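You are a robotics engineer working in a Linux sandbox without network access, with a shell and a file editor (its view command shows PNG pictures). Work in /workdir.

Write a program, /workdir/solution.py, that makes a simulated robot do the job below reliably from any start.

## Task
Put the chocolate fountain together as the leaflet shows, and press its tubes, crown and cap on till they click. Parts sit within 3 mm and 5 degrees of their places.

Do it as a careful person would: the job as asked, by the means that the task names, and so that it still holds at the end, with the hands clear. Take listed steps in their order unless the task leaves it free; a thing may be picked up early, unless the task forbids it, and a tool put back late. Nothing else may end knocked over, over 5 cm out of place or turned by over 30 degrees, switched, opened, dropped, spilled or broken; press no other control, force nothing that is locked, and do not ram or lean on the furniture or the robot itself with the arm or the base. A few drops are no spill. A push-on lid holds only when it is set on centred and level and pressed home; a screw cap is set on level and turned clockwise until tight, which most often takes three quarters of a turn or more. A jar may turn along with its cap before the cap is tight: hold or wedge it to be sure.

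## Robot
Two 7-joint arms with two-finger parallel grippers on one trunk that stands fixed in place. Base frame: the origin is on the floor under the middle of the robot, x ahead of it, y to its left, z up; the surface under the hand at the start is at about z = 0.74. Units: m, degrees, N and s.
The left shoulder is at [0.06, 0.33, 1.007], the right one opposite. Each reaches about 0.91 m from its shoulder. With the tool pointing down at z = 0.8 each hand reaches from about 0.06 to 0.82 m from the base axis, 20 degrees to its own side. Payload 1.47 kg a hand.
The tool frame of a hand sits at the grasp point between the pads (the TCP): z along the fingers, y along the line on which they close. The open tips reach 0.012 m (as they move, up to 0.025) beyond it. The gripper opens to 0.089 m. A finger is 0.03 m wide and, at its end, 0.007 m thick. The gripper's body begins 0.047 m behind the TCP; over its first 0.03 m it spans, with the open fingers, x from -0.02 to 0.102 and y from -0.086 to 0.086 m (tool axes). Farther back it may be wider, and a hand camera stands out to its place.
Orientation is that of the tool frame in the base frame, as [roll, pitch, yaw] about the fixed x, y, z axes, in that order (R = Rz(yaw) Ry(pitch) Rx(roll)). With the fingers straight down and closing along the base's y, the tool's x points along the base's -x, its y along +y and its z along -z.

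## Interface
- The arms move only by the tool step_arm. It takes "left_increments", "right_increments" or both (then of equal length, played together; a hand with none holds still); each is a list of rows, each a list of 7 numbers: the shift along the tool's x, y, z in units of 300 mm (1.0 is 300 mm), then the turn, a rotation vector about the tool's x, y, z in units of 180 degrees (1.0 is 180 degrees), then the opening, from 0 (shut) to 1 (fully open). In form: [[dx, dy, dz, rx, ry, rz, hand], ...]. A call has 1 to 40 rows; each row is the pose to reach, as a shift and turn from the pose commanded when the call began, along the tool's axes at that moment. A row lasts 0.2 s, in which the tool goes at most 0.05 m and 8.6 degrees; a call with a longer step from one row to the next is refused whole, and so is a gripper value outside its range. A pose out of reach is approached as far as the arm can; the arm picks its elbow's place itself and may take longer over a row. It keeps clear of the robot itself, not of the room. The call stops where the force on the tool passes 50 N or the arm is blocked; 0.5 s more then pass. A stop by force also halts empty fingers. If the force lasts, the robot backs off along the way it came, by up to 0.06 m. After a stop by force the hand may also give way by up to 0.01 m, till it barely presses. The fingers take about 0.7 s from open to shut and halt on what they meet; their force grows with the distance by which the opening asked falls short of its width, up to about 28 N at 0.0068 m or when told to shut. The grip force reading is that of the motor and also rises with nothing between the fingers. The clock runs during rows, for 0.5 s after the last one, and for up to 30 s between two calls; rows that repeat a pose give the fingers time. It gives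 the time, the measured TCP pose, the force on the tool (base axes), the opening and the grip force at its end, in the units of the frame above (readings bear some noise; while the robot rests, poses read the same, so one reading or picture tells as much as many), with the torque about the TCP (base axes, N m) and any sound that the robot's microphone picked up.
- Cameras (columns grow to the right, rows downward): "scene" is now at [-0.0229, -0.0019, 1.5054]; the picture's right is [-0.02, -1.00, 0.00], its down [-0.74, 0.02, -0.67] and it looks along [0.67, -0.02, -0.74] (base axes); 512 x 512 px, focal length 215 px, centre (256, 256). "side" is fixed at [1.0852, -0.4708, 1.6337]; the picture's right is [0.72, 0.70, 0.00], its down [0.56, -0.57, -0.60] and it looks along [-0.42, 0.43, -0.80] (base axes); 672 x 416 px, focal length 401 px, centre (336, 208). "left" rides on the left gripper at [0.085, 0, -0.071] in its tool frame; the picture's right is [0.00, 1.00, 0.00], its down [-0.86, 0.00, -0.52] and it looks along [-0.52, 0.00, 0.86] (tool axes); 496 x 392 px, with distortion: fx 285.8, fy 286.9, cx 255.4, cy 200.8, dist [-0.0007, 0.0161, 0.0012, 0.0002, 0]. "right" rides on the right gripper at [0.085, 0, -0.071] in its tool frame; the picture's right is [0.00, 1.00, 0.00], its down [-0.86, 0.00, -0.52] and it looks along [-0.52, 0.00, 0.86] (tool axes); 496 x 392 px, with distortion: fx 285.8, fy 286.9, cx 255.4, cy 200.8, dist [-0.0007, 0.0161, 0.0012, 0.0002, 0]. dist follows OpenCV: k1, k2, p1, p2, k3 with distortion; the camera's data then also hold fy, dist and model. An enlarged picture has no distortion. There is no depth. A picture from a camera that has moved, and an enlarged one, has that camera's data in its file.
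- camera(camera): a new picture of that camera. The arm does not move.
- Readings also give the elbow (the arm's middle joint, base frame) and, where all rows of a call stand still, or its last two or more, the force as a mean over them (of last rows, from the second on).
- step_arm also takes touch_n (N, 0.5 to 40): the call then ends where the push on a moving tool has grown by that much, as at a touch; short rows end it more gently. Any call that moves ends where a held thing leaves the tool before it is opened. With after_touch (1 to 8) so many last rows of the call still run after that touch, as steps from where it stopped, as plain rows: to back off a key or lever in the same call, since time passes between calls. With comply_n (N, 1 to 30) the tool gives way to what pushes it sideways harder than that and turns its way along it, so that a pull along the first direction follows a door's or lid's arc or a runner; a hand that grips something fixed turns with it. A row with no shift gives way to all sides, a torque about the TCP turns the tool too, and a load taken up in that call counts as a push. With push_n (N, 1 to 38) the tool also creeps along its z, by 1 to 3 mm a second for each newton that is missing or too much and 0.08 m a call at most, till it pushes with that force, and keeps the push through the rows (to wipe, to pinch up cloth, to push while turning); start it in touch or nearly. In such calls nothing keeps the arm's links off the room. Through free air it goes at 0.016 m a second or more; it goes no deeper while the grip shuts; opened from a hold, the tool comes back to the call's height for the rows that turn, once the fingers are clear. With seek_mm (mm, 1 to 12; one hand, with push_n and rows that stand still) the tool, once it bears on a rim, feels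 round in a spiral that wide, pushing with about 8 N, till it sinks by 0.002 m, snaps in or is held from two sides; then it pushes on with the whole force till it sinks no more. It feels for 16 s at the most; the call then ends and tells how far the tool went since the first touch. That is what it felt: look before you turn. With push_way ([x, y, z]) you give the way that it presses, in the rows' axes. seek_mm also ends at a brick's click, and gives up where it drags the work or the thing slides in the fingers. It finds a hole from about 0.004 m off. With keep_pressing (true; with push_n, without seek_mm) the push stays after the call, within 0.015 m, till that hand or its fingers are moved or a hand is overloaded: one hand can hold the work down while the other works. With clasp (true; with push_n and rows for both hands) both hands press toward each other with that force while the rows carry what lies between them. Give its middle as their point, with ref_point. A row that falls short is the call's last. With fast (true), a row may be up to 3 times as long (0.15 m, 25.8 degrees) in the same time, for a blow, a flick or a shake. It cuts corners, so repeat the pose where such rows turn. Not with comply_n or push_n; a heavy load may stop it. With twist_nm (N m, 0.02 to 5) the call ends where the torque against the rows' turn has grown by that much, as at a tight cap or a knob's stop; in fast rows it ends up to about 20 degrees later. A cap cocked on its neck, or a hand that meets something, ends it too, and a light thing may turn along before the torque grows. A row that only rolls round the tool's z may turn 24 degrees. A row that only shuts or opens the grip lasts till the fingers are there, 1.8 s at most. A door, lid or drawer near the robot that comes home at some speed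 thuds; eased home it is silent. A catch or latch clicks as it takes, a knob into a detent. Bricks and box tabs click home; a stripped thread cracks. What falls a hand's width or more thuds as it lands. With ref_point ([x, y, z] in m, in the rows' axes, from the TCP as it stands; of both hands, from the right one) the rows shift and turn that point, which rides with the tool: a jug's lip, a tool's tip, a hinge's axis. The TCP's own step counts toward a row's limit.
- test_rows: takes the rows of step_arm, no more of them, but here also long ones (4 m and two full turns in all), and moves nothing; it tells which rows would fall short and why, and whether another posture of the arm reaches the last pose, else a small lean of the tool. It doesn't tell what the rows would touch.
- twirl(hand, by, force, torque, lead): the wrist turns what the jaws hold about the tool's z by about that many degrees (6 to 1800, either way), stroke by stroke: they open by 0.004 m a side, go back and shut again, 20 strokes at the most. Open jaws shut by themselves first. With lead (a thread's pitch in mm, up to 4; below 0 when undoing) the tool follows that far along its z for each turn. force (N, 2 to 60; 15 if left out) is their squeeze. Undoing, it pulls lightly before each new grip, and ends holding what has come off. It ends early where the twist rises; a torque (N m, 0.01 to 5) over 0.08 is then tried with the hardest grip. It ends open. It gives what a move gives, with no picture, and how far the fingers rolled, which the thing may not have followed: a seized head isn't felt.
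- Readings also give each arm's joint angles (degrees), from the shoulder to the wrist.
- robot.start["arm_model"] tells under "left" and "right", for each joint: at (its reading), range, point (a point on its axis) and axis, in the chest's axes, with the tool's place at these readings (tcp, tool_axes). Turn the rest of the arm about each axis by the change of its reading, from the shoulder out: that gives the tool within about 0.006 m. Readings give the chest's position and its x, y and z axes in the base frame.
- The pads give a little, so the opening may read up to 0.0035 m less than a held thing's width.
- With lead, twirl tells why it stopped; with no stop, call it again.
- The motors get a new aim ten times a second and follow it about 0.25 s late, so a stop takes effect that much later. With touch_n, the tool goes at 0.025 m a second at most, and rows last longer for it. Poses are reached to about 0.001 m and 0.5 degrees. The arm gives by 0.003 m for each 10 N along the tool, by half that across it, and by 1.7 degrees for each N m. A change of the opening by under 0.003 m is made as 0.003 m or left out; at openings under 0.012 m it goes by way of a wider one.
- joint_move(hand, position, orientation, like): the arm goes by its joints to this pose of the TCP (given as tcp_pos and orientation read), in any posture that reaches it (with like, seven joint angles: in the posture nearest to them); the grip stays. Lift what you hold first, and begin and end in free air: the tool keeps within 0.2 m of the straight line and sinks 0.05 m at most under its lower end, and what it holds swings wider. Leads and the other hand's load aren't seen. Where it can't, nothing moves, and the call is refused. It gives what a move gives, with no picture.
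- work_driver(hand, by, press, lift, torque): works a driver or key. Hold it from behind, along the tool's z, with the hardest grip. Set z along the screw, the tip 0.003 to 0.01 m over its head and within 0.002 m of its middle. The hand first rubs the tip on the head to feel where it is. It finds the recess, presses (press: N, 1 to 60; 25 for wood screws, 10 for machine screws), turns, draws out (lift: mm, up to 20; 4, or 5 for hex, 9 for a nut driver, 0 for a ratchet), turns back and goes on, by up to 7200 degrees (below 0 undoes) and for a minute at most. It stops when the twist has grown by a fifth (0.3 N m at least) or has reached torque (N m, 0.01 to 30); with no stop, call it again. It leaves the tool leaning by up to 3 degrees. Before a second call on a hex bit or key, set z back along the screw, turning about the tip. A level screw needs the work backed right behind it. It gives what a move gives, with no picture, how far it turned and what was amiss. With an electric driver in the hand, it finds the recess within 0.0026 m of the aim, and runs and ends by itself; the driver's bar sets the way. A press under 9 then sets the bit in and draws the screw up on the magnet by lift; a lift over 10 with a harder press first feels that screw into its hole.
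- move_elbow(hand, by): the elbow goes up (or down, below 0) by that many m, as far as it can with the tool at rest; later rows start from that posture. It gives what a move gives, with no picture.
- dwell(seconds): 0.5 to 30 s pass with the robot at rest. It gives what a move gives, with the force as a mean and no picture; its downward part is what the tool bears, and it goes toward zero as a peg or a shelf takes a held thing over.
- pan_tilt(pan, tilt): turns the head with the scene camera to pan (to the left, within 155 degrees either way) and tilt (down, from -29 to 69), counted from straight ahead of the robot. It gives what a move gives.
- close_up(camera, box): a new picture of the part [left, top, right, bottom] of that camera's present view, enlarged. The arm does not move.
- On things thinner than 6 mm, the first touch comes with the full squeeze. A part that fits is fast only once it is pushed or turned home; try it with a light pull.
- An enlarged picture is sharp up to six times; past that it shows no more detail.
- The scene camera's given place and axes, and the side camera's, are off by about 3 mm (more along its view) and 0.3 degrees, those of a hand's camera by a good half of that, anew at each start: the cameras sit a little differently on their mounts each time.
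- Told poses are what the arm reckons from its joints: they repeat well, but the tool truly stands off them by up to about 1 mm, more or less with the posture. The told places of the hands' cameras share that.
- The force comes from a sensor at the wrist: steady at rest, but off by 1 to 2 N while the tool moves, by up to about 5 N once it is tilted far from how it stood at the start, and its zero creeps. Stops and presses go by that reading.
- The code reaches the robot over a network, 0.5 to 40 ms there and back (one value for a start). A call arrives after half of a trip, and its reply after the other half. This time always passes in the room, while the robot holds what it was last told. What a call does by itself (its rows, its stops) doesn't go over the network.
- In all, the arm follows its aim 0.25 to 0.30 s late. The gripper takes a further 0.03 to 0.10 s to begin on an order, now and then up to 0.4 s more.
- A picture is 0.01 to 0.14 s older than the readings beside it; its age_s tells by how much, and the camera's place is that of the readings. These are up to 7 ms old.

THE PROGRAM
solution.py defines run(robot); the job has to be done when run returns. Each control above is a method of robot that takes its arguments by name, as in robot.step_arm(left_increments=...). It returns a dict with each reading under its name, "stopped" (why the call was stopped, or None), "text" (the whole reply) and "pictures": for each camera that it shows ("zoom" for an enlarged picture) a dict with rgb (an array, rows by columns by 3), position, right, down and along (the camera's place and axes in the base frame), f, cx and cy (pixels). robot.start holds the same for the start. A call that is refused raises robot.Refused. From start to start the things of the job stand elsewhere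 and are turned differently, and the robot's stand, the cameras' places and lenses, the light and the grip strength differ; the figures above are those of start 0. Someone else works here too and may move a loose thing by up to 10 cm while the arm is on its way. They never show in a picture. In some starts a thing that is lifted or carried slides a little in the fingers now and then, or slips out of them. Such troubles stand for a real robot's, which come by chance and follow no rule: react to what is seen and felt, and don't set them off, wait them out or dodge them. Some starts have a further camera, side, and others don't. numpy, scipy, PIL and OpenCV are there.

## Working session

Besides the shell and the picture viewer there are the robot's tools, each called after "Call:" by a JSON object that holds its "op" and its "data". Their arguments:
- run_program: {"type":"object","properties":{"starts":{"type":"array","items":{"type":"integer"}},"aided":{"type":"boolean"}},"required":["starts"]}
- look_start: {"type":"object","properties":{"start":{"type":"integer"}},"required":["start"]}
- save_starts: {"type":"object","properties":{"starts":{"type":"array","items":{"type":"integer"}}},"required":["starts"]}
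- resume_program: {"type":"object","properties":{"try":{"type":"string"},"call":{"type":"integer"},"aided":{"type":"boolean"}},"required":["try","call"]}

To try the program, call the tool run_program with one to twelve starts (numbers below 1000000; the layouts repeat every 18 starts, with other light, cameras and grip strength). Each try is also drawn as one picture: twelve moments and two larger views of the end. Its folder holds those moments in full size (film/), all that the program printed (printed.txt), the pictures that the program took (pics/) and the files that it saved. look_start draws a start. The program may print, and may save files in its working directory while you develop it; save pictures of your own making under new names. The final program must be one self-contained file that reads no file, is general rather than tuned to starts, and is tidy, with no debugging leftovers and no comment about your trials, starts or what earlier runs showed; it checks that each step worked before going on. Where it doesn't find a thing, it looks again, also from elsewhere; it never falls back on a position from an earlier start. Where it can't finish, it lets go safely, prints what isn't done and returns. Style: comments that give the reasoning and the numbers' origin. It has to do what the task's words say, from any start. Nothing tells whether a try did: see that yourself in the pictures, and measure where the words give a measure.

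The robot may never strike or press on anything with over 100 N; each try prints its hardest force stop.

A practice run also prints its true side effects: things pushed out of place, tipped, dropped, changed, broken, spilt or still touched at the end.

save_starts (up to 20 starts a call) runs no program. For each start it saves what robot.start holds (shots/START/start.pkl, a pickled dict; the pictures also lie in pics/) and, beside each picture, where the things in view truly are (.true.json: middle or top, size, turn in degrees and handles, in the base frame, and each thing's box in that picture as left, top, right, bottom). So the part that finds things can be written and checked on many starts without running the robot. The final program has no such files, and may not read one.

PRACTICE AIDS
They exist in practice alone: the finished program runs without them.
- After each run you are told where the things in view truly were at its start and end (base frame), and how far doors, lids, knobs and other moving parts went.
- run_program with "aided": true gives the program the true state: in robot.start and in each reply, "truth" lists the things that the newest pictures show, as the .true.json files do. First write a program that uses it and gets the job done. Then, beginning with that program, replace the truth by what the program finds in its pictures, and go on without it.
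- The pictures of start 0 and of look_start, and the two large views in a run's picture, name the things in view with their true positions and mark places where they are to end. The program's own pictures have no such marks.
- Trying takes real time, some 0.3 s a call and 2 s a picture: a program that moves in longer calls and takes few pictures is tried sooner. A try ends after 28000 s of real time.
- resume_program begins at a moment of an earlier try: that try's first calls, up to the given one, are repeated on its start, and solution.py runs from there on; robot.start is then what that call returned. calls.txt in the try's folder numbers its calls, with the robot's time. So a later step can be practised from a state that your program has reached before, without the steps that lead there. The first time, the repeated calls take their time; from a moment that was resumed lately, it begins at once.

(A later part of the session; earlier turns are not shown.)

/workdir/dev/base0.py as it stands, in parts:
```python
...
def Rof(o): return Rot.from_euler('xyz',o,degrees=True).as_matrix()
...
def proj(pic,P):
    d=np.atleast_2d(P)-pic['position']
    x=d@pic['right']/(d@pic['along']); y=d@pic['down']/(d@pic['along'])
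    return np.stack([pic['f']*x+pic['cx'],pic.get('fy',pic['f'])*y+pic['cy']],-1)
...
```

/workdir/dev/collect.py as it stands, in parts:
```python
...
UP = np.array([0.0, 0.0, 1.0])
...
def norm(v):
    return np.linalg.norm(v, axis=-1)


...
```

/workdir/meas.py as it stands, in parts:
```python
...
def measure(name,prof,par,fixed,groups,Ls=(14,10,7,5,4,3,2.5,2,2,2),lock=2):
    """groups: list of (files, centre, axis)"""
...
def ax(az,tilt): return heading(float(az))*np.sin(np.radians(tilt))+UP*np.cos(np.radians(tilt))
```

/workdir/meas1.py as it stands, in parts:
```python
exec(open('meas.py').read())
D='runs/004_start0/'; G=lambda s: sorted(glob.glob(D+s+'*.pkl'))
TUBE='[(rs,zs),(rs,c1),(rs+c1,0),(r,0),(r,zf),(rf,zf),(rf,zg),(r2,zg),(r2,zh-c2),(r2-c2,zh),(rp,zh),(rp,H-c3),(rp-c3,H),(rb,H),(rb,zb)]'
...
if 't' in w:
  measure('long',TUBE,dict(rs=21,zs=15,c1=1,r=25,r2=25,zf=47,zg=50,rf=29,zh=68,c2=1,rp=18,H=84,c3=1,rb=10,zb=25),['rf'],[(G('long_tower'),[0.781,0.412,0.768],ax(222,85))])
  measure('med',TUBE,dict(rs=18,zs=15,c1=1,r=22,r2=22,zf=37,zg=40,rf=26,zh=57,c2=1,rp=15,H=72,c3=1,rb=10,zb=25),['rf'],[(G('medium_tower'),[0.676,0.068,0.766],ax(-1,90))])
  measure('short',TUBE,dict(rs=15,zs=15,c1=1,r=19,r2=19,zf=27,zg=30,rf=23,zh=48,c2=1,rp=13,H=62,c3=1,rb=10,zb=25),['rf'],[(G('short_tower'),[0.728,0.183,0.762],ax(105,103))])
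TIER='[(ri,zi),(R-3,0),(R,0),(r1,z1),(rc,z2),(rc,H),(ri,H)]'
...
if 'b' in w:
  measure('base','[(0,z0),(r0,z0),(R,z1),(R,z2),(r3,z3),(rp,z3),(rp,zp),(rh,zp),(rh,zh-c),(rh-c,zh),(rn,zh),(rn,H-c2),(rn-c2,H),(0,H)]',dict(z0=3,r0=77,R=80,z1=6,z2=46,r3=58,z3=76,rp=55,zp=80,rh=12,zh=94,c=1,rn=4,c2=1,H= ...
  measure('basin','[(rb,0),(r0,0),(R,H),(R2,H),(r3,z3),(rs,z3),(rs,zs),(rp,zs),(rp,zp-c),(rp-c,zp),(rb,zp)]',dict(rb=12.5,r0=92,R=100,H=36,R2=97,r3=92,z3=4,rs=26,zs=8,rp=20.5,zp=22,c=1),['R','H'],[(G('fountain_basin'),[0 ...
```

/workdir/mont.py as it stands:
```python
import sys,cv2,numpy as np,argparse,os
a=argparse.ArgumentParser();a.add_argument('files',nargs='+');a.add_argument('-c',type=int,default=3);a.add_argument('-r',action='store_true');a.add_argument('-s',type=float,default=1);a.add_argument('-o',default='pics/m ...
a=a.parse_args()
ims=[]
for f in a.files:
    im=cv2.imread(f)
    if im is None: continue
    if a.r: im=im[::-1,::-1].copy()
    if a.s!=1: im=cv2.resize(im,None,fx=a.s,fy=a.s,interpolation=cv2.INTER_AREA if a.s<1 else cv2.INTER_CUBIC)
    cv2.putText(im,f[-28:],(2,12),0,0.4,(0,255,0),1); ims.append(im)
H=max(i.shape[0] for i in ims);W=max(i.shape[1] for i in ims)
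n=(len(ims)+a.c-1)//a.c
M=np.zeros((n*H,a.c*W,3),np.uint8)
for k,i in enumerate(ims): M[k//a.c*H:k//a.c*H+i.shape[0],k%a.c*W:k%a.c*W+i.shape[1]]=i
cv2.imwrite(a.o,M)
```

Call:
{"op": "run_program", "data": {"starts": [117,118,119,120,121,122,123,124,125], "aided": true}}

```text
start 117: the program ran to its end; ended at 10 s after 17 calls; force stops 0; side effects: none; picture: runs/008_start117/film.png
truly, at the start (base frame, m): fountain base middle [0.688, -0.09, 0.802], turned 98.0 degrees; fountain basin middle [0.508, 0.22, 0.758], turned -170.0 degrees; auger middle [0.728, -0.265, 0.873], turned -86.0 degrees; large tier middle [0.336, -0.166, 0.759], turned -142.0 degrees; medium tier middle [0.35, -0.446, 0.757], turned -161.0 degrees; small tier middle [0.826, -0.557, 0.756], turned -9.0 degrees; long tower tube middle [0.474, 0.035, 0.768], turned 168.0 degrees; medium tower tube middle [0.511, -0.125, 0.766], turned -135.0 degrees; short tower tube middle [0.73, 0.286, 0.762], turned -92.0 degrees; crown middle [0.584, -0.433, 0.756], turned 31.0 degrees; auger cap middle [0.636, 0.027, 0.749], turned -91.0 degrees; auger stand middle [0.728, -0.265, 0.766], turned -86.0 degrees
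truly, at the end (base frame, m): fountain base middle [0.688, -0.09, 0.802], turned 98.0 degrees; fountain basin middle [0.508, 0.22, 0.758], turned -170.0 degrees; auger middle [0.728, -0.265, 0.873], turned -86.0 degrees; large tier middle [0.336, -0.166, 0.759], turned -142.0 degrees; medium tier middle [0.35, -0.446, 0.757], turned -161.0 degrees; small tier middle [0.826, -0.557, 0.756], turned -9.0 degrees; long tower tube middle [0.474, 0.035, 0.768], turned 168.0 degrees; medium tower tube middle [0.511, -0.125, 0.766], turned -135.0 degrees; short tower tube middle [0.73, 0.286, 0.762], turned -92.0 degrees; crown middle [0.584, -0.433, 0.756], turned 31.0 degrees; auger cap middle [0.636, 0.027, 0.749], turned -91.0 degrees
jm left [  10.2  -17.5   28.2  129.1    0.8   53.4 -150. ] [10.0, -17.5, 28.3, 129.1, 1.0, 53.3, -150.2] [ 0.     -0.0006  0.0003] 10.2 None

start 118: the program ran to its end; ended at 10 s after 17 calls; force stops 0; side effects: none; picture: runs/008_start118/film.png
truly, at the start (base frame, m): fountain base middle [0.409, 0.061, 0.802], turned -78.0 degrees; fountain basin middle [0.51, 0.291, 0.758], turned 178.0 degrees; auger middle [0.745, -0.138, 0.873], turned -83.0 degrees; large tier middle [0.728, -0.288, 0.759], turned -87.0 degrees; medium tier middle [0.528, -0.292, 0.757], turned -29.0 degrees; small tier middle [0.607, 0.099, 0.756], turned -75.0 degrees; long tower tube middle [0.556, -0.053, 0.768], turned -178.0 degrees; medium tower tube middle [0.683, 0.368, 0.766], turned -109.0 degrees; short tower tube middle [0.751, 0.272, 0.762], turned 43.0 degrees; crown middle [0.711, -0.478, 0.756], turned 68.0 degrees; auger cap middle [0.538, -0.13, 0.749], turned -161.0 degrees
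truly, at the end (base frame, m): fountain base middle [0.409, 0.061, 0.802], turned -78.0 degrees; fountain basin middle [0.51, 0.291, 0.758], turned 178.0 degrees; auger middle [0.745, -0.138, 0.873], turned -83.0 degrees; large tier middle [0.728, -0.288, 0.759], turned -87.0 degrees; medium tier middle [0.528, -0.292, 0.757], turned -29.0 degrees; small tier middle [0.607, 0.099, 0.756], turned -75.0 degrees; long tower tube middle [0.556, -0.053, 0.768], turned -178.0 degrees; medium tower tube middle [0.683, 0.368, 0.766], turned -109.0 degrees; short tower tube middle [0.751, 0.272, 0.762], turned 43.0 degrees; crown middle [0.711, -0.478, 0.756], turned 68.0 degrees; auger cap middle [0.538, -0.13, 0.749], turned -161.0 degrees
jm right [  13.   -46.9   23.6  148.5   11.    62.8 -155. ] [15.8, -45.9, 21.6, 148.5, 8.7, 62.6, -153.0] [-0.0001  0.0001 -0.0003] 10.0 None

start 119: the program ran to its end; ended at 10 s after 17 calls; force stops 0; side effects: none; picture: runs/008_start119/film.png
truly, at the start (base frame, m): fountain base middle [0.606, 0.114, 0.802], turned -89.0 degrees; fountain basin middle [0.587, 0.451, 0.758], turned 179.0 degrees; auger middle [0.69, -0.088, 0.873], turned -78.0 degrees; large tier middle [0.415, -0.099, 0.759], turned 119.0 degrees; medium tier middle [0.443, -0.303, 0.757], turned -147.0 degrees; small tier middle [0.739, -0.212, 0.756], turned -3.0 degrees; long tower tube middle [0.816, 0.044, 0.768], turned 25.0 degrees; medium tower tube middle [0.775, 0.288, 0.766], turned 103.0 degrees; short tower tube middle [0.685, 0.266, 0.762], turned -55.0 degrees; crown middle [0.605, -0.331, 0.756], turned 36.0 degrees; auger cap middle [0.49, 0.112, 0.749], turned -140.0 degrees; auger stand middle [0.69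, -0.088, 0.766], turned -78.0 degrees
truly, at the end (base frame, m): fountain base middle [0.606, 0.114, 0.802], turned -89.0 degrees; fountain basin middle [0.587, 0.451, 0.758], turned 179.0 degrees; auger middle [0.69, -0.088, 0.873], turned -78.0 degrees; large tier middle [0.415, -0.099, 0.759], turned 119.0 degrees; medium tier middle [0.443, -0.303, 0.757], turned -147.0 degrees; small tier middle [0.739, -0.212, 0.756], turned -3.0 degrees; long tower tube middle [0.816, 0.044, 0.768], turned 25.0 degrees; medium tower tube middle [0.775, 0.288, 0.766], turned 103.0 degrees; short tower tube middle [0.685, 0.266, 0.762], turned -55.0 degrees; crown middle [0.605, -0.331, 0.756], turned 36.0 degrees; auger cap middle [0.49, 0.112, 0.749], turned -140.0 degrees
jm left [  13.3  -57.9   26.9  152.1   17.6   69.2 -160. ] [16.0, -56.7, 25.4, 152.2, 15.3, 68.5, -157.5] [-0.0005 -0.0004 -0.0004] 10.4 None

start 120: the program ran to its end; ended at 10 s after 17 calls; force stops 0; side effects: none; picture: runs/008_start120/film.png
truly, at the start (base frame, m): fountain base middle [0.64, -0.1, 0.802], turned -90.0 degrees; fountain basin middle [0.508, 0.147, 0.758], turned -75.0 degrees; auger middle [0.711, -0.252, 0.873], turned -74.0 degrees; large tier middle [0.502, -0.319, 0.759], turned 176.0 degrees; medium tier middle [0.492, -0.541, 0.757], turned -169.0 degrees; small tier middle [0.85, -0.28, 0.756], turned 11.0 degrees; long tower tube middle [0.782, -0.106, 0.768], turned -101.0 degrees; medium tower tube middle [0.733, 0.083, 0.766], turned -53.0 degrees; short tower tube middle [0.769, 0.238, 0.762], turned 9.0 degrees; crown middle [0.636, -0.535, 0.756], turned 150.0 degrees; auger cap middle [0.489, -0.078, 0.749], turned 128.0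 degrees
truly, at the end (base frame, m): fountain base middle [0.64, -0.1, 0.802], turned -90.0 degrees; fountain basin middle [0.508, 0.147, 0.758], turned -75.0 degrees; auger middle [0.711, -0.252, 0.873], turned -74.0 degrees; large tier middle [0.502, -0.319, 0.759], turned 176.0 degrees; medium tier middle [0.492, -0.541, 0.757], turned -169.0 degrees; small tier middle [0.85, -0.28, 0.756], turned 11.0 degrees; long tower tube middle [0.782, -0.106, 0.768], turned -101.0 degrees; medium tower tube middle [0.733, 0.083, 0.766], turned -53.0 degrees; short tower tube middle [0.769, 0.238, 0.762], turned 9.0 degrees; crown middle [0.636, -0.535, 0.756], turned 150.0 degrees; auger cap middle [0.489, -0.078, 0.749], turned 128.0 degrees
jm right [  22.3  -51.7   22.9  150.8   11.7   65.5 -155. ] [25.2, -51.1, 20.9, 151.1, 9.5, 64.9, -153.0] [-0.0002  0.0003  0.0001] 10.1 None

start 121: the program ran to its end; ended at 9 s after 17 calls; force stops 0; side effects: none; picture: runs/008_start121/film.png
truly, at the start (base frame, m): fountain base middle [0.7, 0.065, 0.802], turned -87.0 degrees; fountain basin middle [0.531, 0.325, 0.758], turned -95.0 degrees; auger middle [0.783, -0.108, 0.873], turned -105.0 degrees; large tier middle [0.47, -0.045, 0.759], turned 71.0 degrees; medium tier middle [0.404, -0.385, 0.757], turned 51.0 degrees; small tier middle [0.677, -0.224, 0.756], turned -89.0 degrees; long tower tube middle [0.729, 0.202, 0.782], turned -102.0 degrees; medium tower tube middle [0.748, 0.295, 0.776], turned -101.0 degrees; short tower tube middle [0.711, 0.418, 0.762], turned 27.0 degrees; crown middle [0.634, -0.094, 0.756], turned 161.0 degrees; auger cap middle [0.51, 0.121, 0.749], turned -20.0 degrees
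truly, at the end (base frame, m): fountain base middle [0.7, 0.065, 0.802], turned -87.0 degrees; fountain basin middle [0.531, 0.325, 0.758], turned -95.0 degrees; auger middle [0.783, -0.108, 0.873], turned -105.0 degrees; large tier middle [0.47, -0.045, 0.759], turned 71.0 degrees; medium tier middle [0.404, -0.385, 0.757], turned 51.0 degrees; small tier middle [0.677, -0.224, 0.756], turned -89.0 degrees; long tower tube middle [0.729, 0.202, 0.782], turned -102.0 degrees; medium tower tube middle [0.748, 0.295, 0.776], turned -101.0 degrees; short tower tube middle [0.711, 0.418, 0.762], turned 27.0 degrees; crown middle [0.634, -0.094, 0.756], turned 161.0 degrees; auger cap middle [0.51, 0.121, 0.749], turned -20.0 degrees
jm left [  10.3  -54.4   27.5  150.6   17.2   67.1 -160. ] [9.8, -54.6, 27.8, 150.5, 17.5, 67.3, -160.4] [-0.0005  0.0002  0.0002] 9.4 None

start 122: the program ran to its end; ended at 11 s after 17 calls; force stops 0; side effects: none; picture: runs/008_start122/film.png
truly, at the start (base frame, m): fountain base middle [0.511, -0.115, 0.802], turned 5.0 degrees; fountain basin middle [0.419, 0.133, 0.758], turned -139.0 degrees; auger middle [0.681, -0.265, 0.873], turned -70.0 degrees; large tier middle [0.499, -0.3, 0.759], turned 9.0 degrees; medium tier middle [0.417, -0.486, 0.757], turned -163.0 degrees; small tier middle [0.797, -0.186, 0.756], turned 2.0 degrees; long tower tube middle [0.755, -0.019, 0.768], turned 163.0 degrees; medium tower tube middle [0.648, -0.014, 0.766], turned -78.0 degrees; short tower tube middle [0.715, 0.233, 0.762], turned -127.0 degrees; crown middle [0.707, -0.405, 0.756], turned -93.0 degrees; auger cap middle [0.643, 0.066, 0.749], turned 100.0 degrees; auger stand middle [0.681, -0.265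, 0.766], turned -70.0 degrees
truly, at the end (base frame, m): fountain base middle [0.511, -0.115, 0.802], turned 5.0 degrees; fountain basin middle [0.419, 0.133, 0.758], turned -139.0 degrees; auger middle [0.681, -0.265, 0.873], turned -70.0 degrees; large tier middle [0.499, -0.3, 0.759], turned 9.0 degrees; medium tier middle [0.417, -0.486, 0.757], turned -163.0 degrees; small tier middle [0.797, -0.186, 0.756], turned 2.0 degrees; long tower tube middle [0.755, -0.019, 0.768], turned 163.0 degrees; medium tower tube middle [0.648, -0.014, 0.766], turned -78.0 degrees; short tower tube middle [0.715, 0.233, 0.762], turned -127.0 degrees; crown middle [0.707, -0.405, 0.756], turned -93.0 degrees; auger cap middle [0.643, 0.066, 0.749], turned 100.0 degrees
jm left [  -3.5  -22.3   37.2  130.8    7.5   54.1 -155. ] [-2.4, -21.9, 36.0, 130.8, 7.1, 54.1, -154.6] [0.0005 0.0005 0.0004] 11.4 None

start 123: the program ran to its end; ended at 10 s after 17 calls; force stops 0; side effects: none; picture: runs/008_start123/film.png
truly, at the start (base frame, m): fountain base middle [0.464, 0.015, 0.802], turned 56.0 degrees; fountain basin middle [0.509, 0.278, 0.758], turned 89.0 degrees; auger middle [0.728, -0.11, 0.873], turned -59.0 degrees; large tier middle [0.556, -0.193, 0.759], turned -91.0 degrees; medium tier middle [0.412, -0.383, 0.757], turned -52.0 degrees; small tier middle [0.631, -0.367, 0.756], turned -108.0 degrees; long tower tube middle [0.74, 0.284, 0.768], turned -168.0 degrees; medium tower tube middle [0.703, 0.011, 0.766], turned -80.0 degrees; short tower tube middle [0.644, 0.461, 0.762], turned -174.0 degrees; crown middle [0.671, -0.481, 0.756], turned 9.0 degrees; auger cap middle [0.842, -0.024, 0.749], turned 67.0 degrees
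truly, at the end (base frame, m): fountain base middle [0.464, 0.015, 0.802], turned 56.0 degrees; fountain basin middle [0.509, 0.278, 0.758], turned 89.0 degrees; auger middle [0.728, -0.11, 0.873], turned -59.0 degrees; large tier middle [0.556, -0.193, 0.759], turned -91.0 degrees; medium tier middle [0.412, -0.383, 0.757], turned -52.0 degrees; small tier middle [0.631, -0.367, 0.756], turned -108.0 degrees; long tower tube middle [0.74, 0.284, 0.768], turned -168.0 degrees; medium tower tube middle [0.703, 0.011, 0.766], turned -80.0 degrees; short tower tube middle [0.644, 0.461, 0.762], turned -174.0 degrees; crown middle [0.671, -0.481, 0.756], turned 9.0 degrees; auger cap middle [0.842, -0.024, 0.749], turned 67.0 degrees; auger stand middle [0.728, -0.11, 0.766], turned -59.0 degrees
jm right [   8.2   23.1   28.3   85.7  -21.1   62.2 -140. ] [6.8, 23.5, 30.0, 85.5, -21.8, 62.6, -139.7] [ 0.0001 -0.001  -0.0006] 10.4 None

start 124: the program ran to its end; ended at 11 s after 17 calls; force stops 0; side effects: none; picture: runs/008_start124/film.png
truly, at the start (base frame, m): fountain base middle [0.378, 0.063, 0.802], turned 81.0 degrees; fountain basin middle [0.521, 0.348, 0.758], turned -95.0 degrees; auger middle [0.696, -0.104, 0.873], turned -89.0 degrees; large tier middle [0.483, -0.136, 0.759], turned 94.0 degrees; medium tier middle [0.522, -0.334, 0.757], turned -166.0 degrees; small tier middle [0.746, -0.309, 0.756], turned 102.0 degrees; long tower tube middle [0.801, 0.02, 0.768], turned 27.0 degrees; medium tower tube middle [0.697, 0.278, 0.766], turned 135.0 degrees; short tower tube middle [0.717, 0.467, 0.762], turned -40.0 degrees; crown middle [0.886, -0.089, 0.756], turned 95.0 degrees; auger cap middle [0.619, -0.049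, 0.749], turned -77.0 degrees; auger stand middle [0.696, -0.104, 0.766], turned -89.0 degrees
truly, at the end (base frame, m): fountain base middle [0.378, 0.063, 0.802], turned 81.0 degrees; fountain basin middle [0.521, 0.348, 0.758], turned -95.0 degrees; auger middle [0.696, -0.104, 0.873], turned -89.0 degrees; large tier middle [0.483, -0.136, 0.759], turned 94.0 degrees; medium tier middle [0.522, -0.334, 0.757], turned -166.0 degrees; small tier middle [0.746, -0.309, 0.756], turned 102.0 degrees; long tower tube middle [0.801, 0.02, 0.768], turned 27.0 degrees; medium tower tube middle [0.697, 0.278, 0.766], turned 135.0 degrees; short tower tube middle [0.717, 0.467, 0.762], turned -40.0 degrees; crown middle [0.886, -0.089, 0.756], turned 95.0 degrees; auger cap middle [0.619, -0.049, 0.749], turned -77.0 degrees; auger stand middle [0.696, -0.104, 0.766], turned -89.0 degrees
jm right [   2.4  -24.8   34.   133.3    7.9   54.5 -155. ] [2.8, -24.4, 33.9, 133.0, 7.0, 54.7, -154.2] [-0.0001  0.0004 -0.0003] 10.8 None

start 125: the program ran to its end; ended at 9 s after 17 calls; force stops 0; side effects: none; picture: runs/008_start125/film.png
truly, at the start (base frame, m): fountain base middle [0.478, -0.027, 0.802], turned 98.0 degrees; fountain basin middle [0.534, 0.279, 0.758], turned 82.0 degrees; auger middle [0.733, -0.177, 0.873], turned -106.0 degrees; large tier middle [0.494, -0.228, 0.759], turned 102.0 degrees; medium tier middle [0.441, -0.507, 0.757], turned 179.0 degrees; small tier middle [0.683, -0.35, 0.756], turned 83.0 degrees; long tower tube middle [0.635, -0.023, 0.768], turned -9.0 degrees; medium tower tube middle [0.761, 0.274, 0.766], turned -13.0 degrees; short tower tube middle [0.68, 0.073, 0.762], turned -5.0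 degrees; crown middle [0.577, -0.363, 0.756], turned 79.0 degrees; auger cap middle [0.581, 0.118, 0.749], turned -138.0 degrees
truly, at the end (base frame, m): fountain base middle [0.478, -0.027, 0.802], turned 98.0 degrees; fountain basin middle [0.534, 0.279, 0.758], turned 82.0 degrees; auger middle [0.733, -0.177, 0.873], turned -106.0 degrees; large tier middle [0.494, -0.228, 0.759], turned 102.0 degrees; medium tier middle [0.441, -0.507, 0.757], turned 179.0 degrees; small tier middle [0.683, -0.35, 0.756], turned 83.0 degrees; long tower tube middle [0.635, -0.023, 0.768], turned -9.0 degrees; medium tower tube middle [0.761, 0.274, 0.766], turned -13.0 degrees; short tower tube middle [0.68, 0.073, 0.762], turned -5.0 degrees; crown middle [0.577, -0.363, 0.756], turned 79.0 degrees; auger cap middle [0.581, 0.118, 0.749], turned -138.0 degrees
jm left [   0.3  -39.8   32.2  142.5   15.5   59.5 -160. ] [0.3, -39.8, 32.4, 142.6, 15.3, 59.4, -159.9] [-0.0003 -0.0009 -0.    ] 9.2 None
```

```bash
cd /workdir && cat > t_top.py <<'E'
exec(open('dev/base0.py').read())
import glob
ims=[]
for f in sorted(glob.glob('runs/00[78]*/survey.pkl')):
    pic,tiles,T=pickle.load(open(f,'rb'))
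    xs=np.arange(1.3,0.05,-.004); ys=np.arange(1.0,-1.0,-.004)
    G=np.stack([*np.meshgrid(xs,ys,indexing='ij'),np.full((len(xs),len(ys)),.74)],-1)
    uv=(proj(pic,G.reshape(-1,3))-.5).reshape(len(xs),len(ys),2).astype(np.float32)
    im=cv2.remap(pic['rgb'],uv[...,0],uv[...,1],cv2.INTER_LINEAR); ims.append(im[...,::-1])
    l=np.log(im+4.); c=np.stack([l[...,0]-l[...,1],l[...,1]-l[...,2]],-1); w=np.median(c[100:240,130:370].reshape(-1,2),0)
    m=np.linalg.norm(c-w,axis=-1)<0.3
    cols=np.where(m[100:200].mean(0)>.4)[0]; rows=np.where(m[:,260:340].mean(1)>.5)[0]
    print(f[-14:-11],'y',ys[cols[[0,-1]]].round(3),'x',xs[rows[[0,-1]]].round(3),w.round(2),pic['f'],len(tiles),T['leaflet']['centre'] if 'leaflet' in T else None,T.get('leaflet',{}).get('yaw'),len(T))
cv2.imwrite('pics/m.png',np.vstack([np.hstack(ims[i:i+3]) for i in (0,6,9)]))
pic,tiles,T=pickle.load(open('runs/007_start112/survey.pkl','rb'))
n=tiles[0][0][2]; o=np.min([t[0][:2] for t in tiles],0); M=np.zeros((1024,2560,3),np.uint8)
for (l,t,n),p in tiles: i,j=int(round((l-o[0])/n)),int(round((t-o[1])/n)); M[j*512:j*512+512,i*512:i*512+512]=p['rgb'][...,::-1]
cv2.imwrite('pics/m2.png',M[:,300:2100])
E
python3 t_top.py
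```

```text
108 y [ 0.64  -0.644] x [1.108 0.248] [0.36 0.6 ] 263.1 8 None None 11
109 y [ 0.592 -0.7  ] x [1.064 0.2  ] [0.37 0.73] 237.4 8 None None 11
110 y [ 0.732 -0.552] x [1.056 0.192] [0.41 0.88] 200.9 8 None None 11
111 y [ 0.644 -0.648] x [1.056 0.196] [0.34 0.61] 258.4 8 None None 11
112 y [ 0.692 -0.6  ] x [1.064 0.2  ] [0.29 0.68] 222.8 8 None None 11
113 y [ 0.692 -0.588] x [1.04  0.196] [0.35 0.82] 231.5 8 None None 11
114 y [ 0.736 -0.552] x [1.056 0.196] [0.38 0.84] 220.7 8 None None 11
115 y [ 0.596 -0.688] x [1.048 0.196] [0.33 0.64] 192.0 8 None None 11
116 y [ 0.696 -0.592] x [1.06  0.204] [0.34 0.68] 235.5 8 None None 11
117 y [ 0.54 -0.74] x [1.04  0.192] [0.36 0.69] 204.3 8 None None 11
118 y [ 0.644 -0.644] x [1.052 0.196] [0.32 0.66] 196.1 8 None None 11
119 y [ 0.744 -0.54 ] x [1.052 0.2  ] [0.29 0.62] 234.9 8 None None 11
120 y [ 0.544 -0.744] x [1.096 0.236] [0.33 0.68] 205.7 8 None None 11
121 y [ 0.692 -0.592] x [1.036 0.152] [0.4  0.89] 264.8 8 None None 11
122 y [ 0.544 -0.748] x [1.056 0.196] [0.35 0.79] 208.1 8 None None 11
123 y [ 0.64  -0.648] x [1.044 0.188] [0.3  0.58] 209.9 8 None None 11
124 y [ 0.704 -0.592] x [1.064 0.204] [0.36 0.83] 265.1 8 None None 11
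125 y [ 0.588 -0.7  ] x [1.052 0.196] [0.29 0.63] 264.0 8 None None 11
```

View /workdir/pics/m.png

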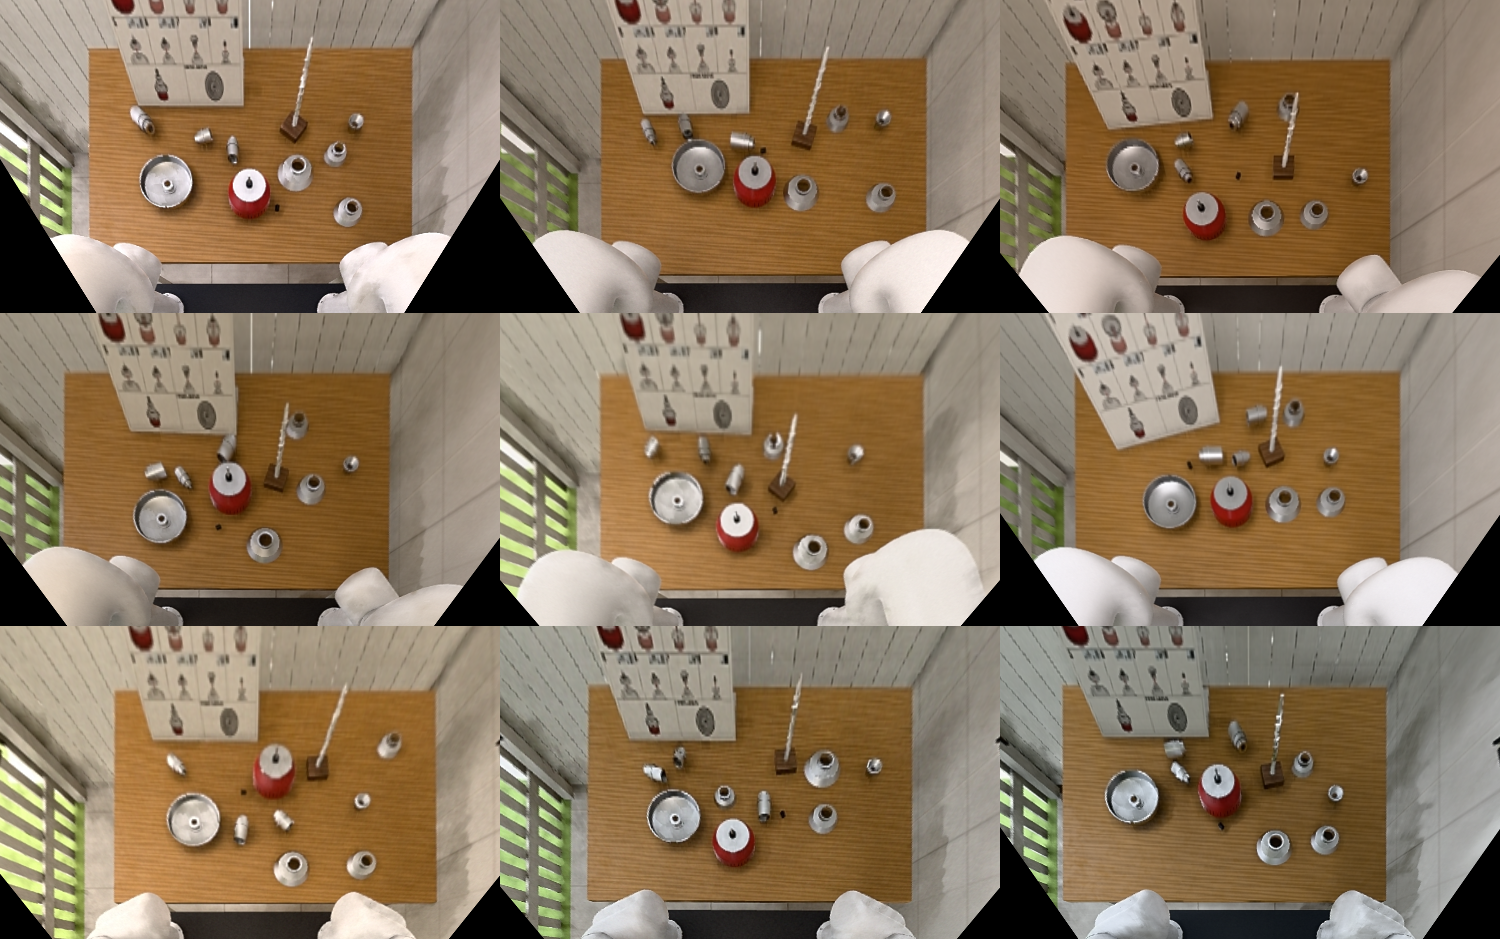

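View /workdir/pics/m2.png

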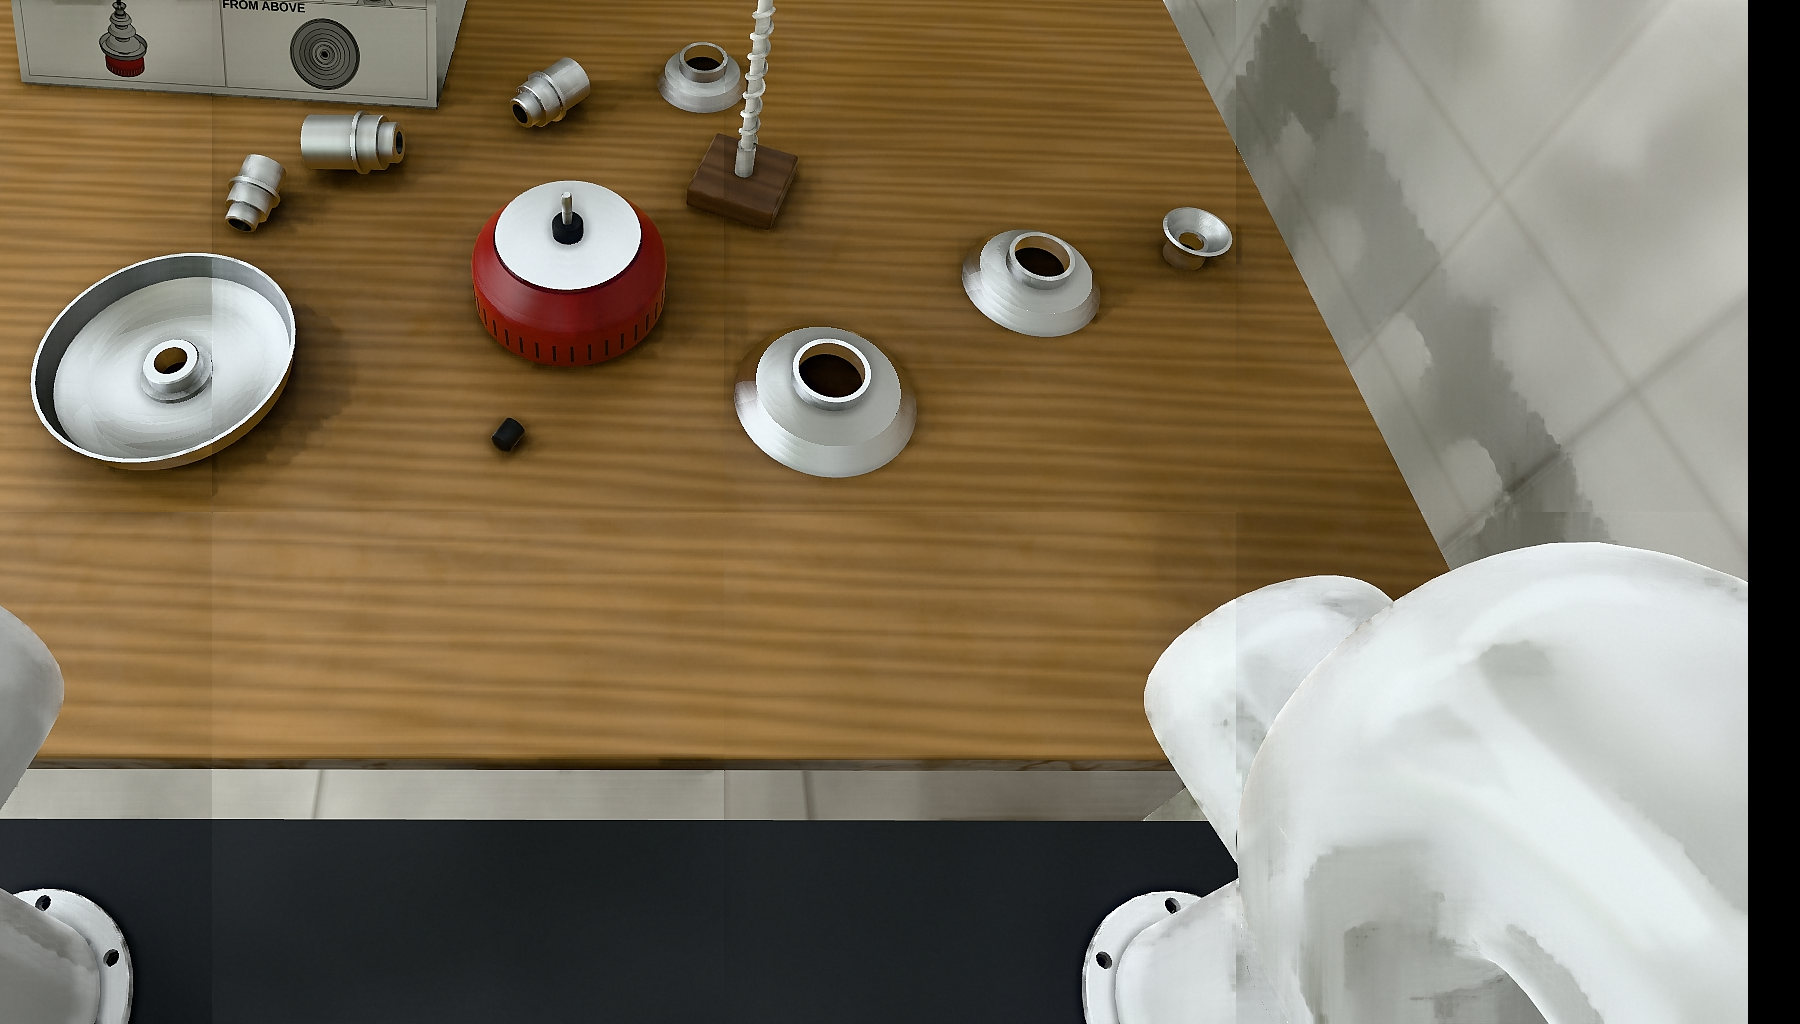

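```bash
cd /workdir && cat > meas2.py <<'E'
exec(open('meas.py').read())
D='runs/004_start0/'; G=lambda s: sorted(glob.glob(D+s+'*.pkl'))
TUBE='[(rs,zs),(rs,c1),(rs+c1,0),(r,0),(r,zf),(rf,zf),(rf,zg),(r,zg),(r,zh-c2),(r-c2,zh),(rp,zh),(rp,H-c3),(rp-c3,H),(rb,H),(rb,zb)]'
Ls=(10,7,5,4,3,2.5,2,2,1.5,1.5,1.5,1.5)
kw=dict(Ls=Ls,lock=5)
measure('long',TUBE,dict(rs=22,zs=16,c1=.8,r=25,zf=48,zg=52,rf=29,zh=70,c2=.8,rp=18.6,H=84,c3=1.2,rb=10.4,zb=22),['rf'],[(G('long_tower'),[0.781,0.412,0.768],ax(222,85.3))],**kw)
measure('med',TUBE,dict(rs=19,zs=16,c1=.8,r=22,zf=36,zg=40,rf=26,zh=58,c2=.6,rp=15.6,H=72,c3=1.2,rb=10.4,zb=22),['rf'],[(G('medium_tower'),[0.676,0.068,0.766],ax(-1,90))],**kw)
measure('short',TUBE,dict(rs=16,zs=16,c1=.8,r=19,zf=26,zg=30,rf=23,zh=48,c2=.8,rp=13.6,H=62,c3=1.2,rb=10.4,zb=22),['rf'],[(G('short_tower'),[0.728,0.183,0.762],ax(97.6,103))],**kw)
measure('crown','[(rb,zs),(rs,zs),(rs,0),(r,0),(r,z1),(R,H1),(R2,H),(r3,z3),(rb,z3)]',dict(rb=10.4,zs=16,rs=14,r=17,z1=17,R=28,H1=32,H=33,R2=25,r3=14,z3=19),['R'],[(G('crown'),[0.779,-0.407,0.7565],UP)],**kw)
measure('basin','[(rb,0),(r0,0),(r1,z1),(R,H),(R2,H),(r3,z3),(r4,z4),(rs,z4),(rs,zs),(rp,zs),(rp,zp-c),(rp-c,zp),(rb,zp)]',dict(rb=13,r0=65,r1=95,z1=7,R=100,H=36,R2=97,r3=92,z3=11,r4=62,z4=3,rs=28,zs=8,rp=21.6,zp=22,c=1.2),['R','H','r0'],[(G('fountain_basin'),[0.547,0.324,0.758],UP)])
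measure('base','[(0,z0),(r0,z0),(R,z1),(R,z2),(r2,z2b),(r3,z3),(rp,z3),(rp,zp),(rh,zp),(rh,zh-c),(rh-c,zh),(rn,zh),(rn,H-c2),(rn-c2,H),(0,H)]',dict(z0=4,r0=77,R=80,z1=8,z2=46,r2=76,z2b=58,r3=60,z3=76,rp=58,zp=80,rh=12.5,zh=94,c=1.5,rn=4,c2=1,H=124),['zp','H'],[(G('fountain_base'),[0.497,0.004,0.802],UP)])
measure('auger','[(0,0),(r0,0),(r0,z1),(r1,z1),(r1,z2),(r2,z2),(r2,H-c),(r2-c,H),(0,H)]',dict(r0=7.5,z1=36,r1=5.5,z2=208,r2=3.5,c=1.2,H=219),['H'],[([D+'auger_%s.pkl'%s for s in('all','hi','lo','top')],[0.777,-0.172,0.8735],UP)])
gs=[]
for f in sorted(glob.glob('runs/00[78]*/cap.pkl')):
    t=pickle.load(open(f.replace('cap','survey'),'rb'))[2]['auger cap']; gs.append(([f],t['centre'],ax(t['yaw'],90)))
measure('cap','[(0,12),(rb,12),(rb,c),(rb+c,0),(R,0),(R,z1),(r2,H),(0,H)]',dict(rb=4,c=1,R=9,z1=19,r2=6,H=22),['R'],gs[:10],Ls=(7,5,4,3,2,2,2),lock=3)
E
OMP_NUM_THREADS=1 python3 meas2.py | grep -v "^   "; python3 mont.py -s 0.6 -c 3 pics/meas_{med_0,basin_0,basin_1,base_0,auger_1,auger_2,auger_3,cap_1,cap_7}.png
python3 - <<'E'
exec(open('dev/base0.py').read())
import glob
np.set_printoptions(precision=4,suppress=True,linewidth=160)
for s in range(8):
    d=pickle.load(open(f'shots/{s}/start.pkl','rb'))
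    for h in ('left','right'):
        p=d['pictures'][h]; R=Rof(d[h+'_orientation']); print(s,h,(p['position']-d[h+'_tcp_pos'])@R,p['along']@R,p['right']@R,p['f'],p['cx'],p['cy'],p['rgb'].shape,p.get('dist'))
E
python3 mont.py -o pics/m2.png -c 3 shots/{1,2,3}/pics/000_{left,right}.png
```

```text
long rs=22.00(1.33) zs=16.00(1.33) c1=0.80(1.33) r=25.02(0.01) zf=48.06(0.06) zg=52.15(0.06) zh=70.17(0.07) c2=0.63(0.01) rp=18.62(0.02) H=84.19(0.07) c3=1.23(0.02) rb=10.38(0.02) zb=22.00(1.33)
med rs=18.93(0.02) zs=15.95(0.08) c1=1.04(0.01) r=22.01(0.01) zf=36.06(0.03) zg=40.14(0.05) zh=57.27(0.13) c2=-0.24(0.14) rp=15.56(0.05) H=71.04(0.10) c3=0.04(0.10) rb=10.57(0.05) zb=22.07(0.21)
short rs=15.97(0.06) zs=16.00(1.33) c1=1.04(0.02) r=19.00(0.02) zf=26.00(0.03) zg=30.06(0.04) zh=48.05(0.05) c2=0.61(0.03) rp=13.58(0.03) H=62.05(0.06) c3=1.20(0.04) rb=10.40(1.33) zb=22.00(1.33)
crown rb=10.38(0.01) zs=16.04(0.06) rs=14.34(0.04) r=16.98(0.03) z1=17.01(0.04) H1=32.00(0.04) H=33.06(0.04) R2=24.92(0.01) r3=13.98(0.01) z3=18.99(0.04)
basin rb=13.03(0.01) r1=92.71(0.33) z1=10.93(0.82) R2=96.80(0.02) r3=90.89(0.04) z3=15.11(0.09) r4=60.52(0.12) z4=2.82(0.06) rs=27.98(0.02) zs=7.78(0.06) rp=21.59(0.02) zp=21.82(0.05) c=1.18(0.01)
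base z0=5.21(0.65) r0=76.44(0.89) R=79.85(0.07) z1=7.86(0.11) z2=46.97(0.25) r2=78.49(0.08) z2b=52.90(0.12) r3=59.92(0.05) z3=75.97(0.04) rp=58.08(0.04) rh=12.39(0.01) zh=94.00(0.01) c=1.45(0.01) rn=4.00(0.01) c2=0.99(0.02)
auger r0=8.12(0.03) z1=33.24(0.10) r1=5.78(0.02) z2=208.03(0.05) r2=3.91(0.02) c=1.10(0.03)
cap rb=3.77(0.02) c=1.03(0.02) z1=18.65(0.03) r2=5.53(0.05) H=22.05(0.04)
0 left [ 0.0838  0.0006 -0.0714] [-0.5172  0.0011  0.8559] [ 0.      1.     -0.0012] 285.8 255.4 200.8 (392, 496, 3) [-0.0007  0.0161  0.0012  0.0002  0.    ]
0 right [ 0.0846  0.001  -0.0709] [-0.5183  0.0005  0.8552] [-0.0004  1.     -0.0008] 285.8 255.4 200.8 (392, 496, 3) [-0.0007  0.0161  0.0012  0.0002  0.    ]
1 left [ 0.0842  0.0006 -0.0713] [-0.5171 -0.0004  0.856 ] [0.0004 1.     0.0006] 285.8 255.4 200.8 (392, 496, 3) [-0.0007  0.0161  0.0012  0.0002  0.    ]
1 right [ 0.0844  0.0008 -0.0706] [-0.5173 -0.0009  0.8558] [-0.0004  1.      0.0007] 285.8 255.4 200.8 (392, 496, 3) [-0.0007  0.0161  0.0012  0.0002  0.    ]
2 left [ 0.0839  0.0004 -0.0713] [-0.5174 -0.0013  0.8558] [-0.0018  1.      0.0004] 285.8 255.4 200.8 (392, 496, 3) [-0.0007  0.0161  0.0012  0.0002  0.    ]
2 right [ 0.0845  0.0013 -0.0708] [-0.5176 -0.0014  0.8556] [-0.0024  1.      0.0002] 285.8 255.4 200.8 (392, 496, 3) [-0.0007  0.0161  0.0012  0.0002  0.    ]
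3 left [ 0.0841  0.0003 -0.0714] [-0.5184  0.0005  0.8551] [ 0.0004  1.     -0.0003] 285.8 255.4 200.8 (392, 496, 3) [-0.0007  0.0161  0.0012  0.0002  0.    ]
3 right [ 0.0854  0.0008 -0.0703] [-0.5188  0.0005  0.855 ] [ 0.0004  1.     -0.0003] 285.8 255.4 200.8 (392, 496, 3) [-0.0007  0.0161  0.0012  0.0002  0.    ]
4 left [ 0.0844  0.0005 -0.0714] [-0.5157 -0.0012  0.8567] [-0.0013  1.      0.0007] 285.8 255.4 200.8 (392, 496, 3) [-0.0007  0.0161  0.0012  0.0002  0.    ]
4 right [ 0.0843  0.0008 -0.0708] [-0.5162 -0.0006  0.8564] [-0.0001  1.      0.0007] 285.8 255.4 200.8 (392, 496, 3) [-0.0007  0.0161  0.0012  0.0002  0.    ]
5 left [ 0.0842  0.0003 -0.0711] [-0.5152  0.0009  0.8571] [ 0.0001  1.     -0.0009] 285.8 255.4 200.8 (392, 496, 3) [-0.0007  0.0161  0.0012  0.0002  0.    ]
5 right [ 0.0843  0.0011 -0.0709] [-0.5151  0.0001  0.8571] [0.0008 1.     0.0003] 285.8 255.4 200.8 (392, 496, 3) [-0.0007  0.0161  0.0012  0.0002  0.    ]
6 left [ 0.0841  0.0004 -0.0713] [-0.5177 -0.0002  0.8555] [0.0002 1.     0.0004] 285.8 255.4 200.8 (392, 496, 3) [-0.0007  0.0161  0.0012  0.0002  0.    ]
6 right [ 0.0847  0.0008 -0.0707] [-0.518  -0.0007  0.8554] [0.0003 1.     0.0011] 285.8 255.4 200.8 (392, 496, 3) [-0.0007  0.0161  0.0012  0.0002  0.    ]
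7 left [ 0.0841  0.0008 -0.0711] [-0.5171  0.0009  0.8559] [-0.0001  1.     -0.0011] 285.8 255.4 200.8 (392, 496, 3) [-0.0007  0.0161  0.0012  0.0002  0.    ]
7 right [ 0.0843  0.0009 -0.0709] [-0.5176  0.0012  0.8557] [ 0.0016  1.     -0.0004] 285.8 255.4 200.8 (392, 496, 3) [-0.0007  0.0161  0.0012  0.0002  0.    ]
```

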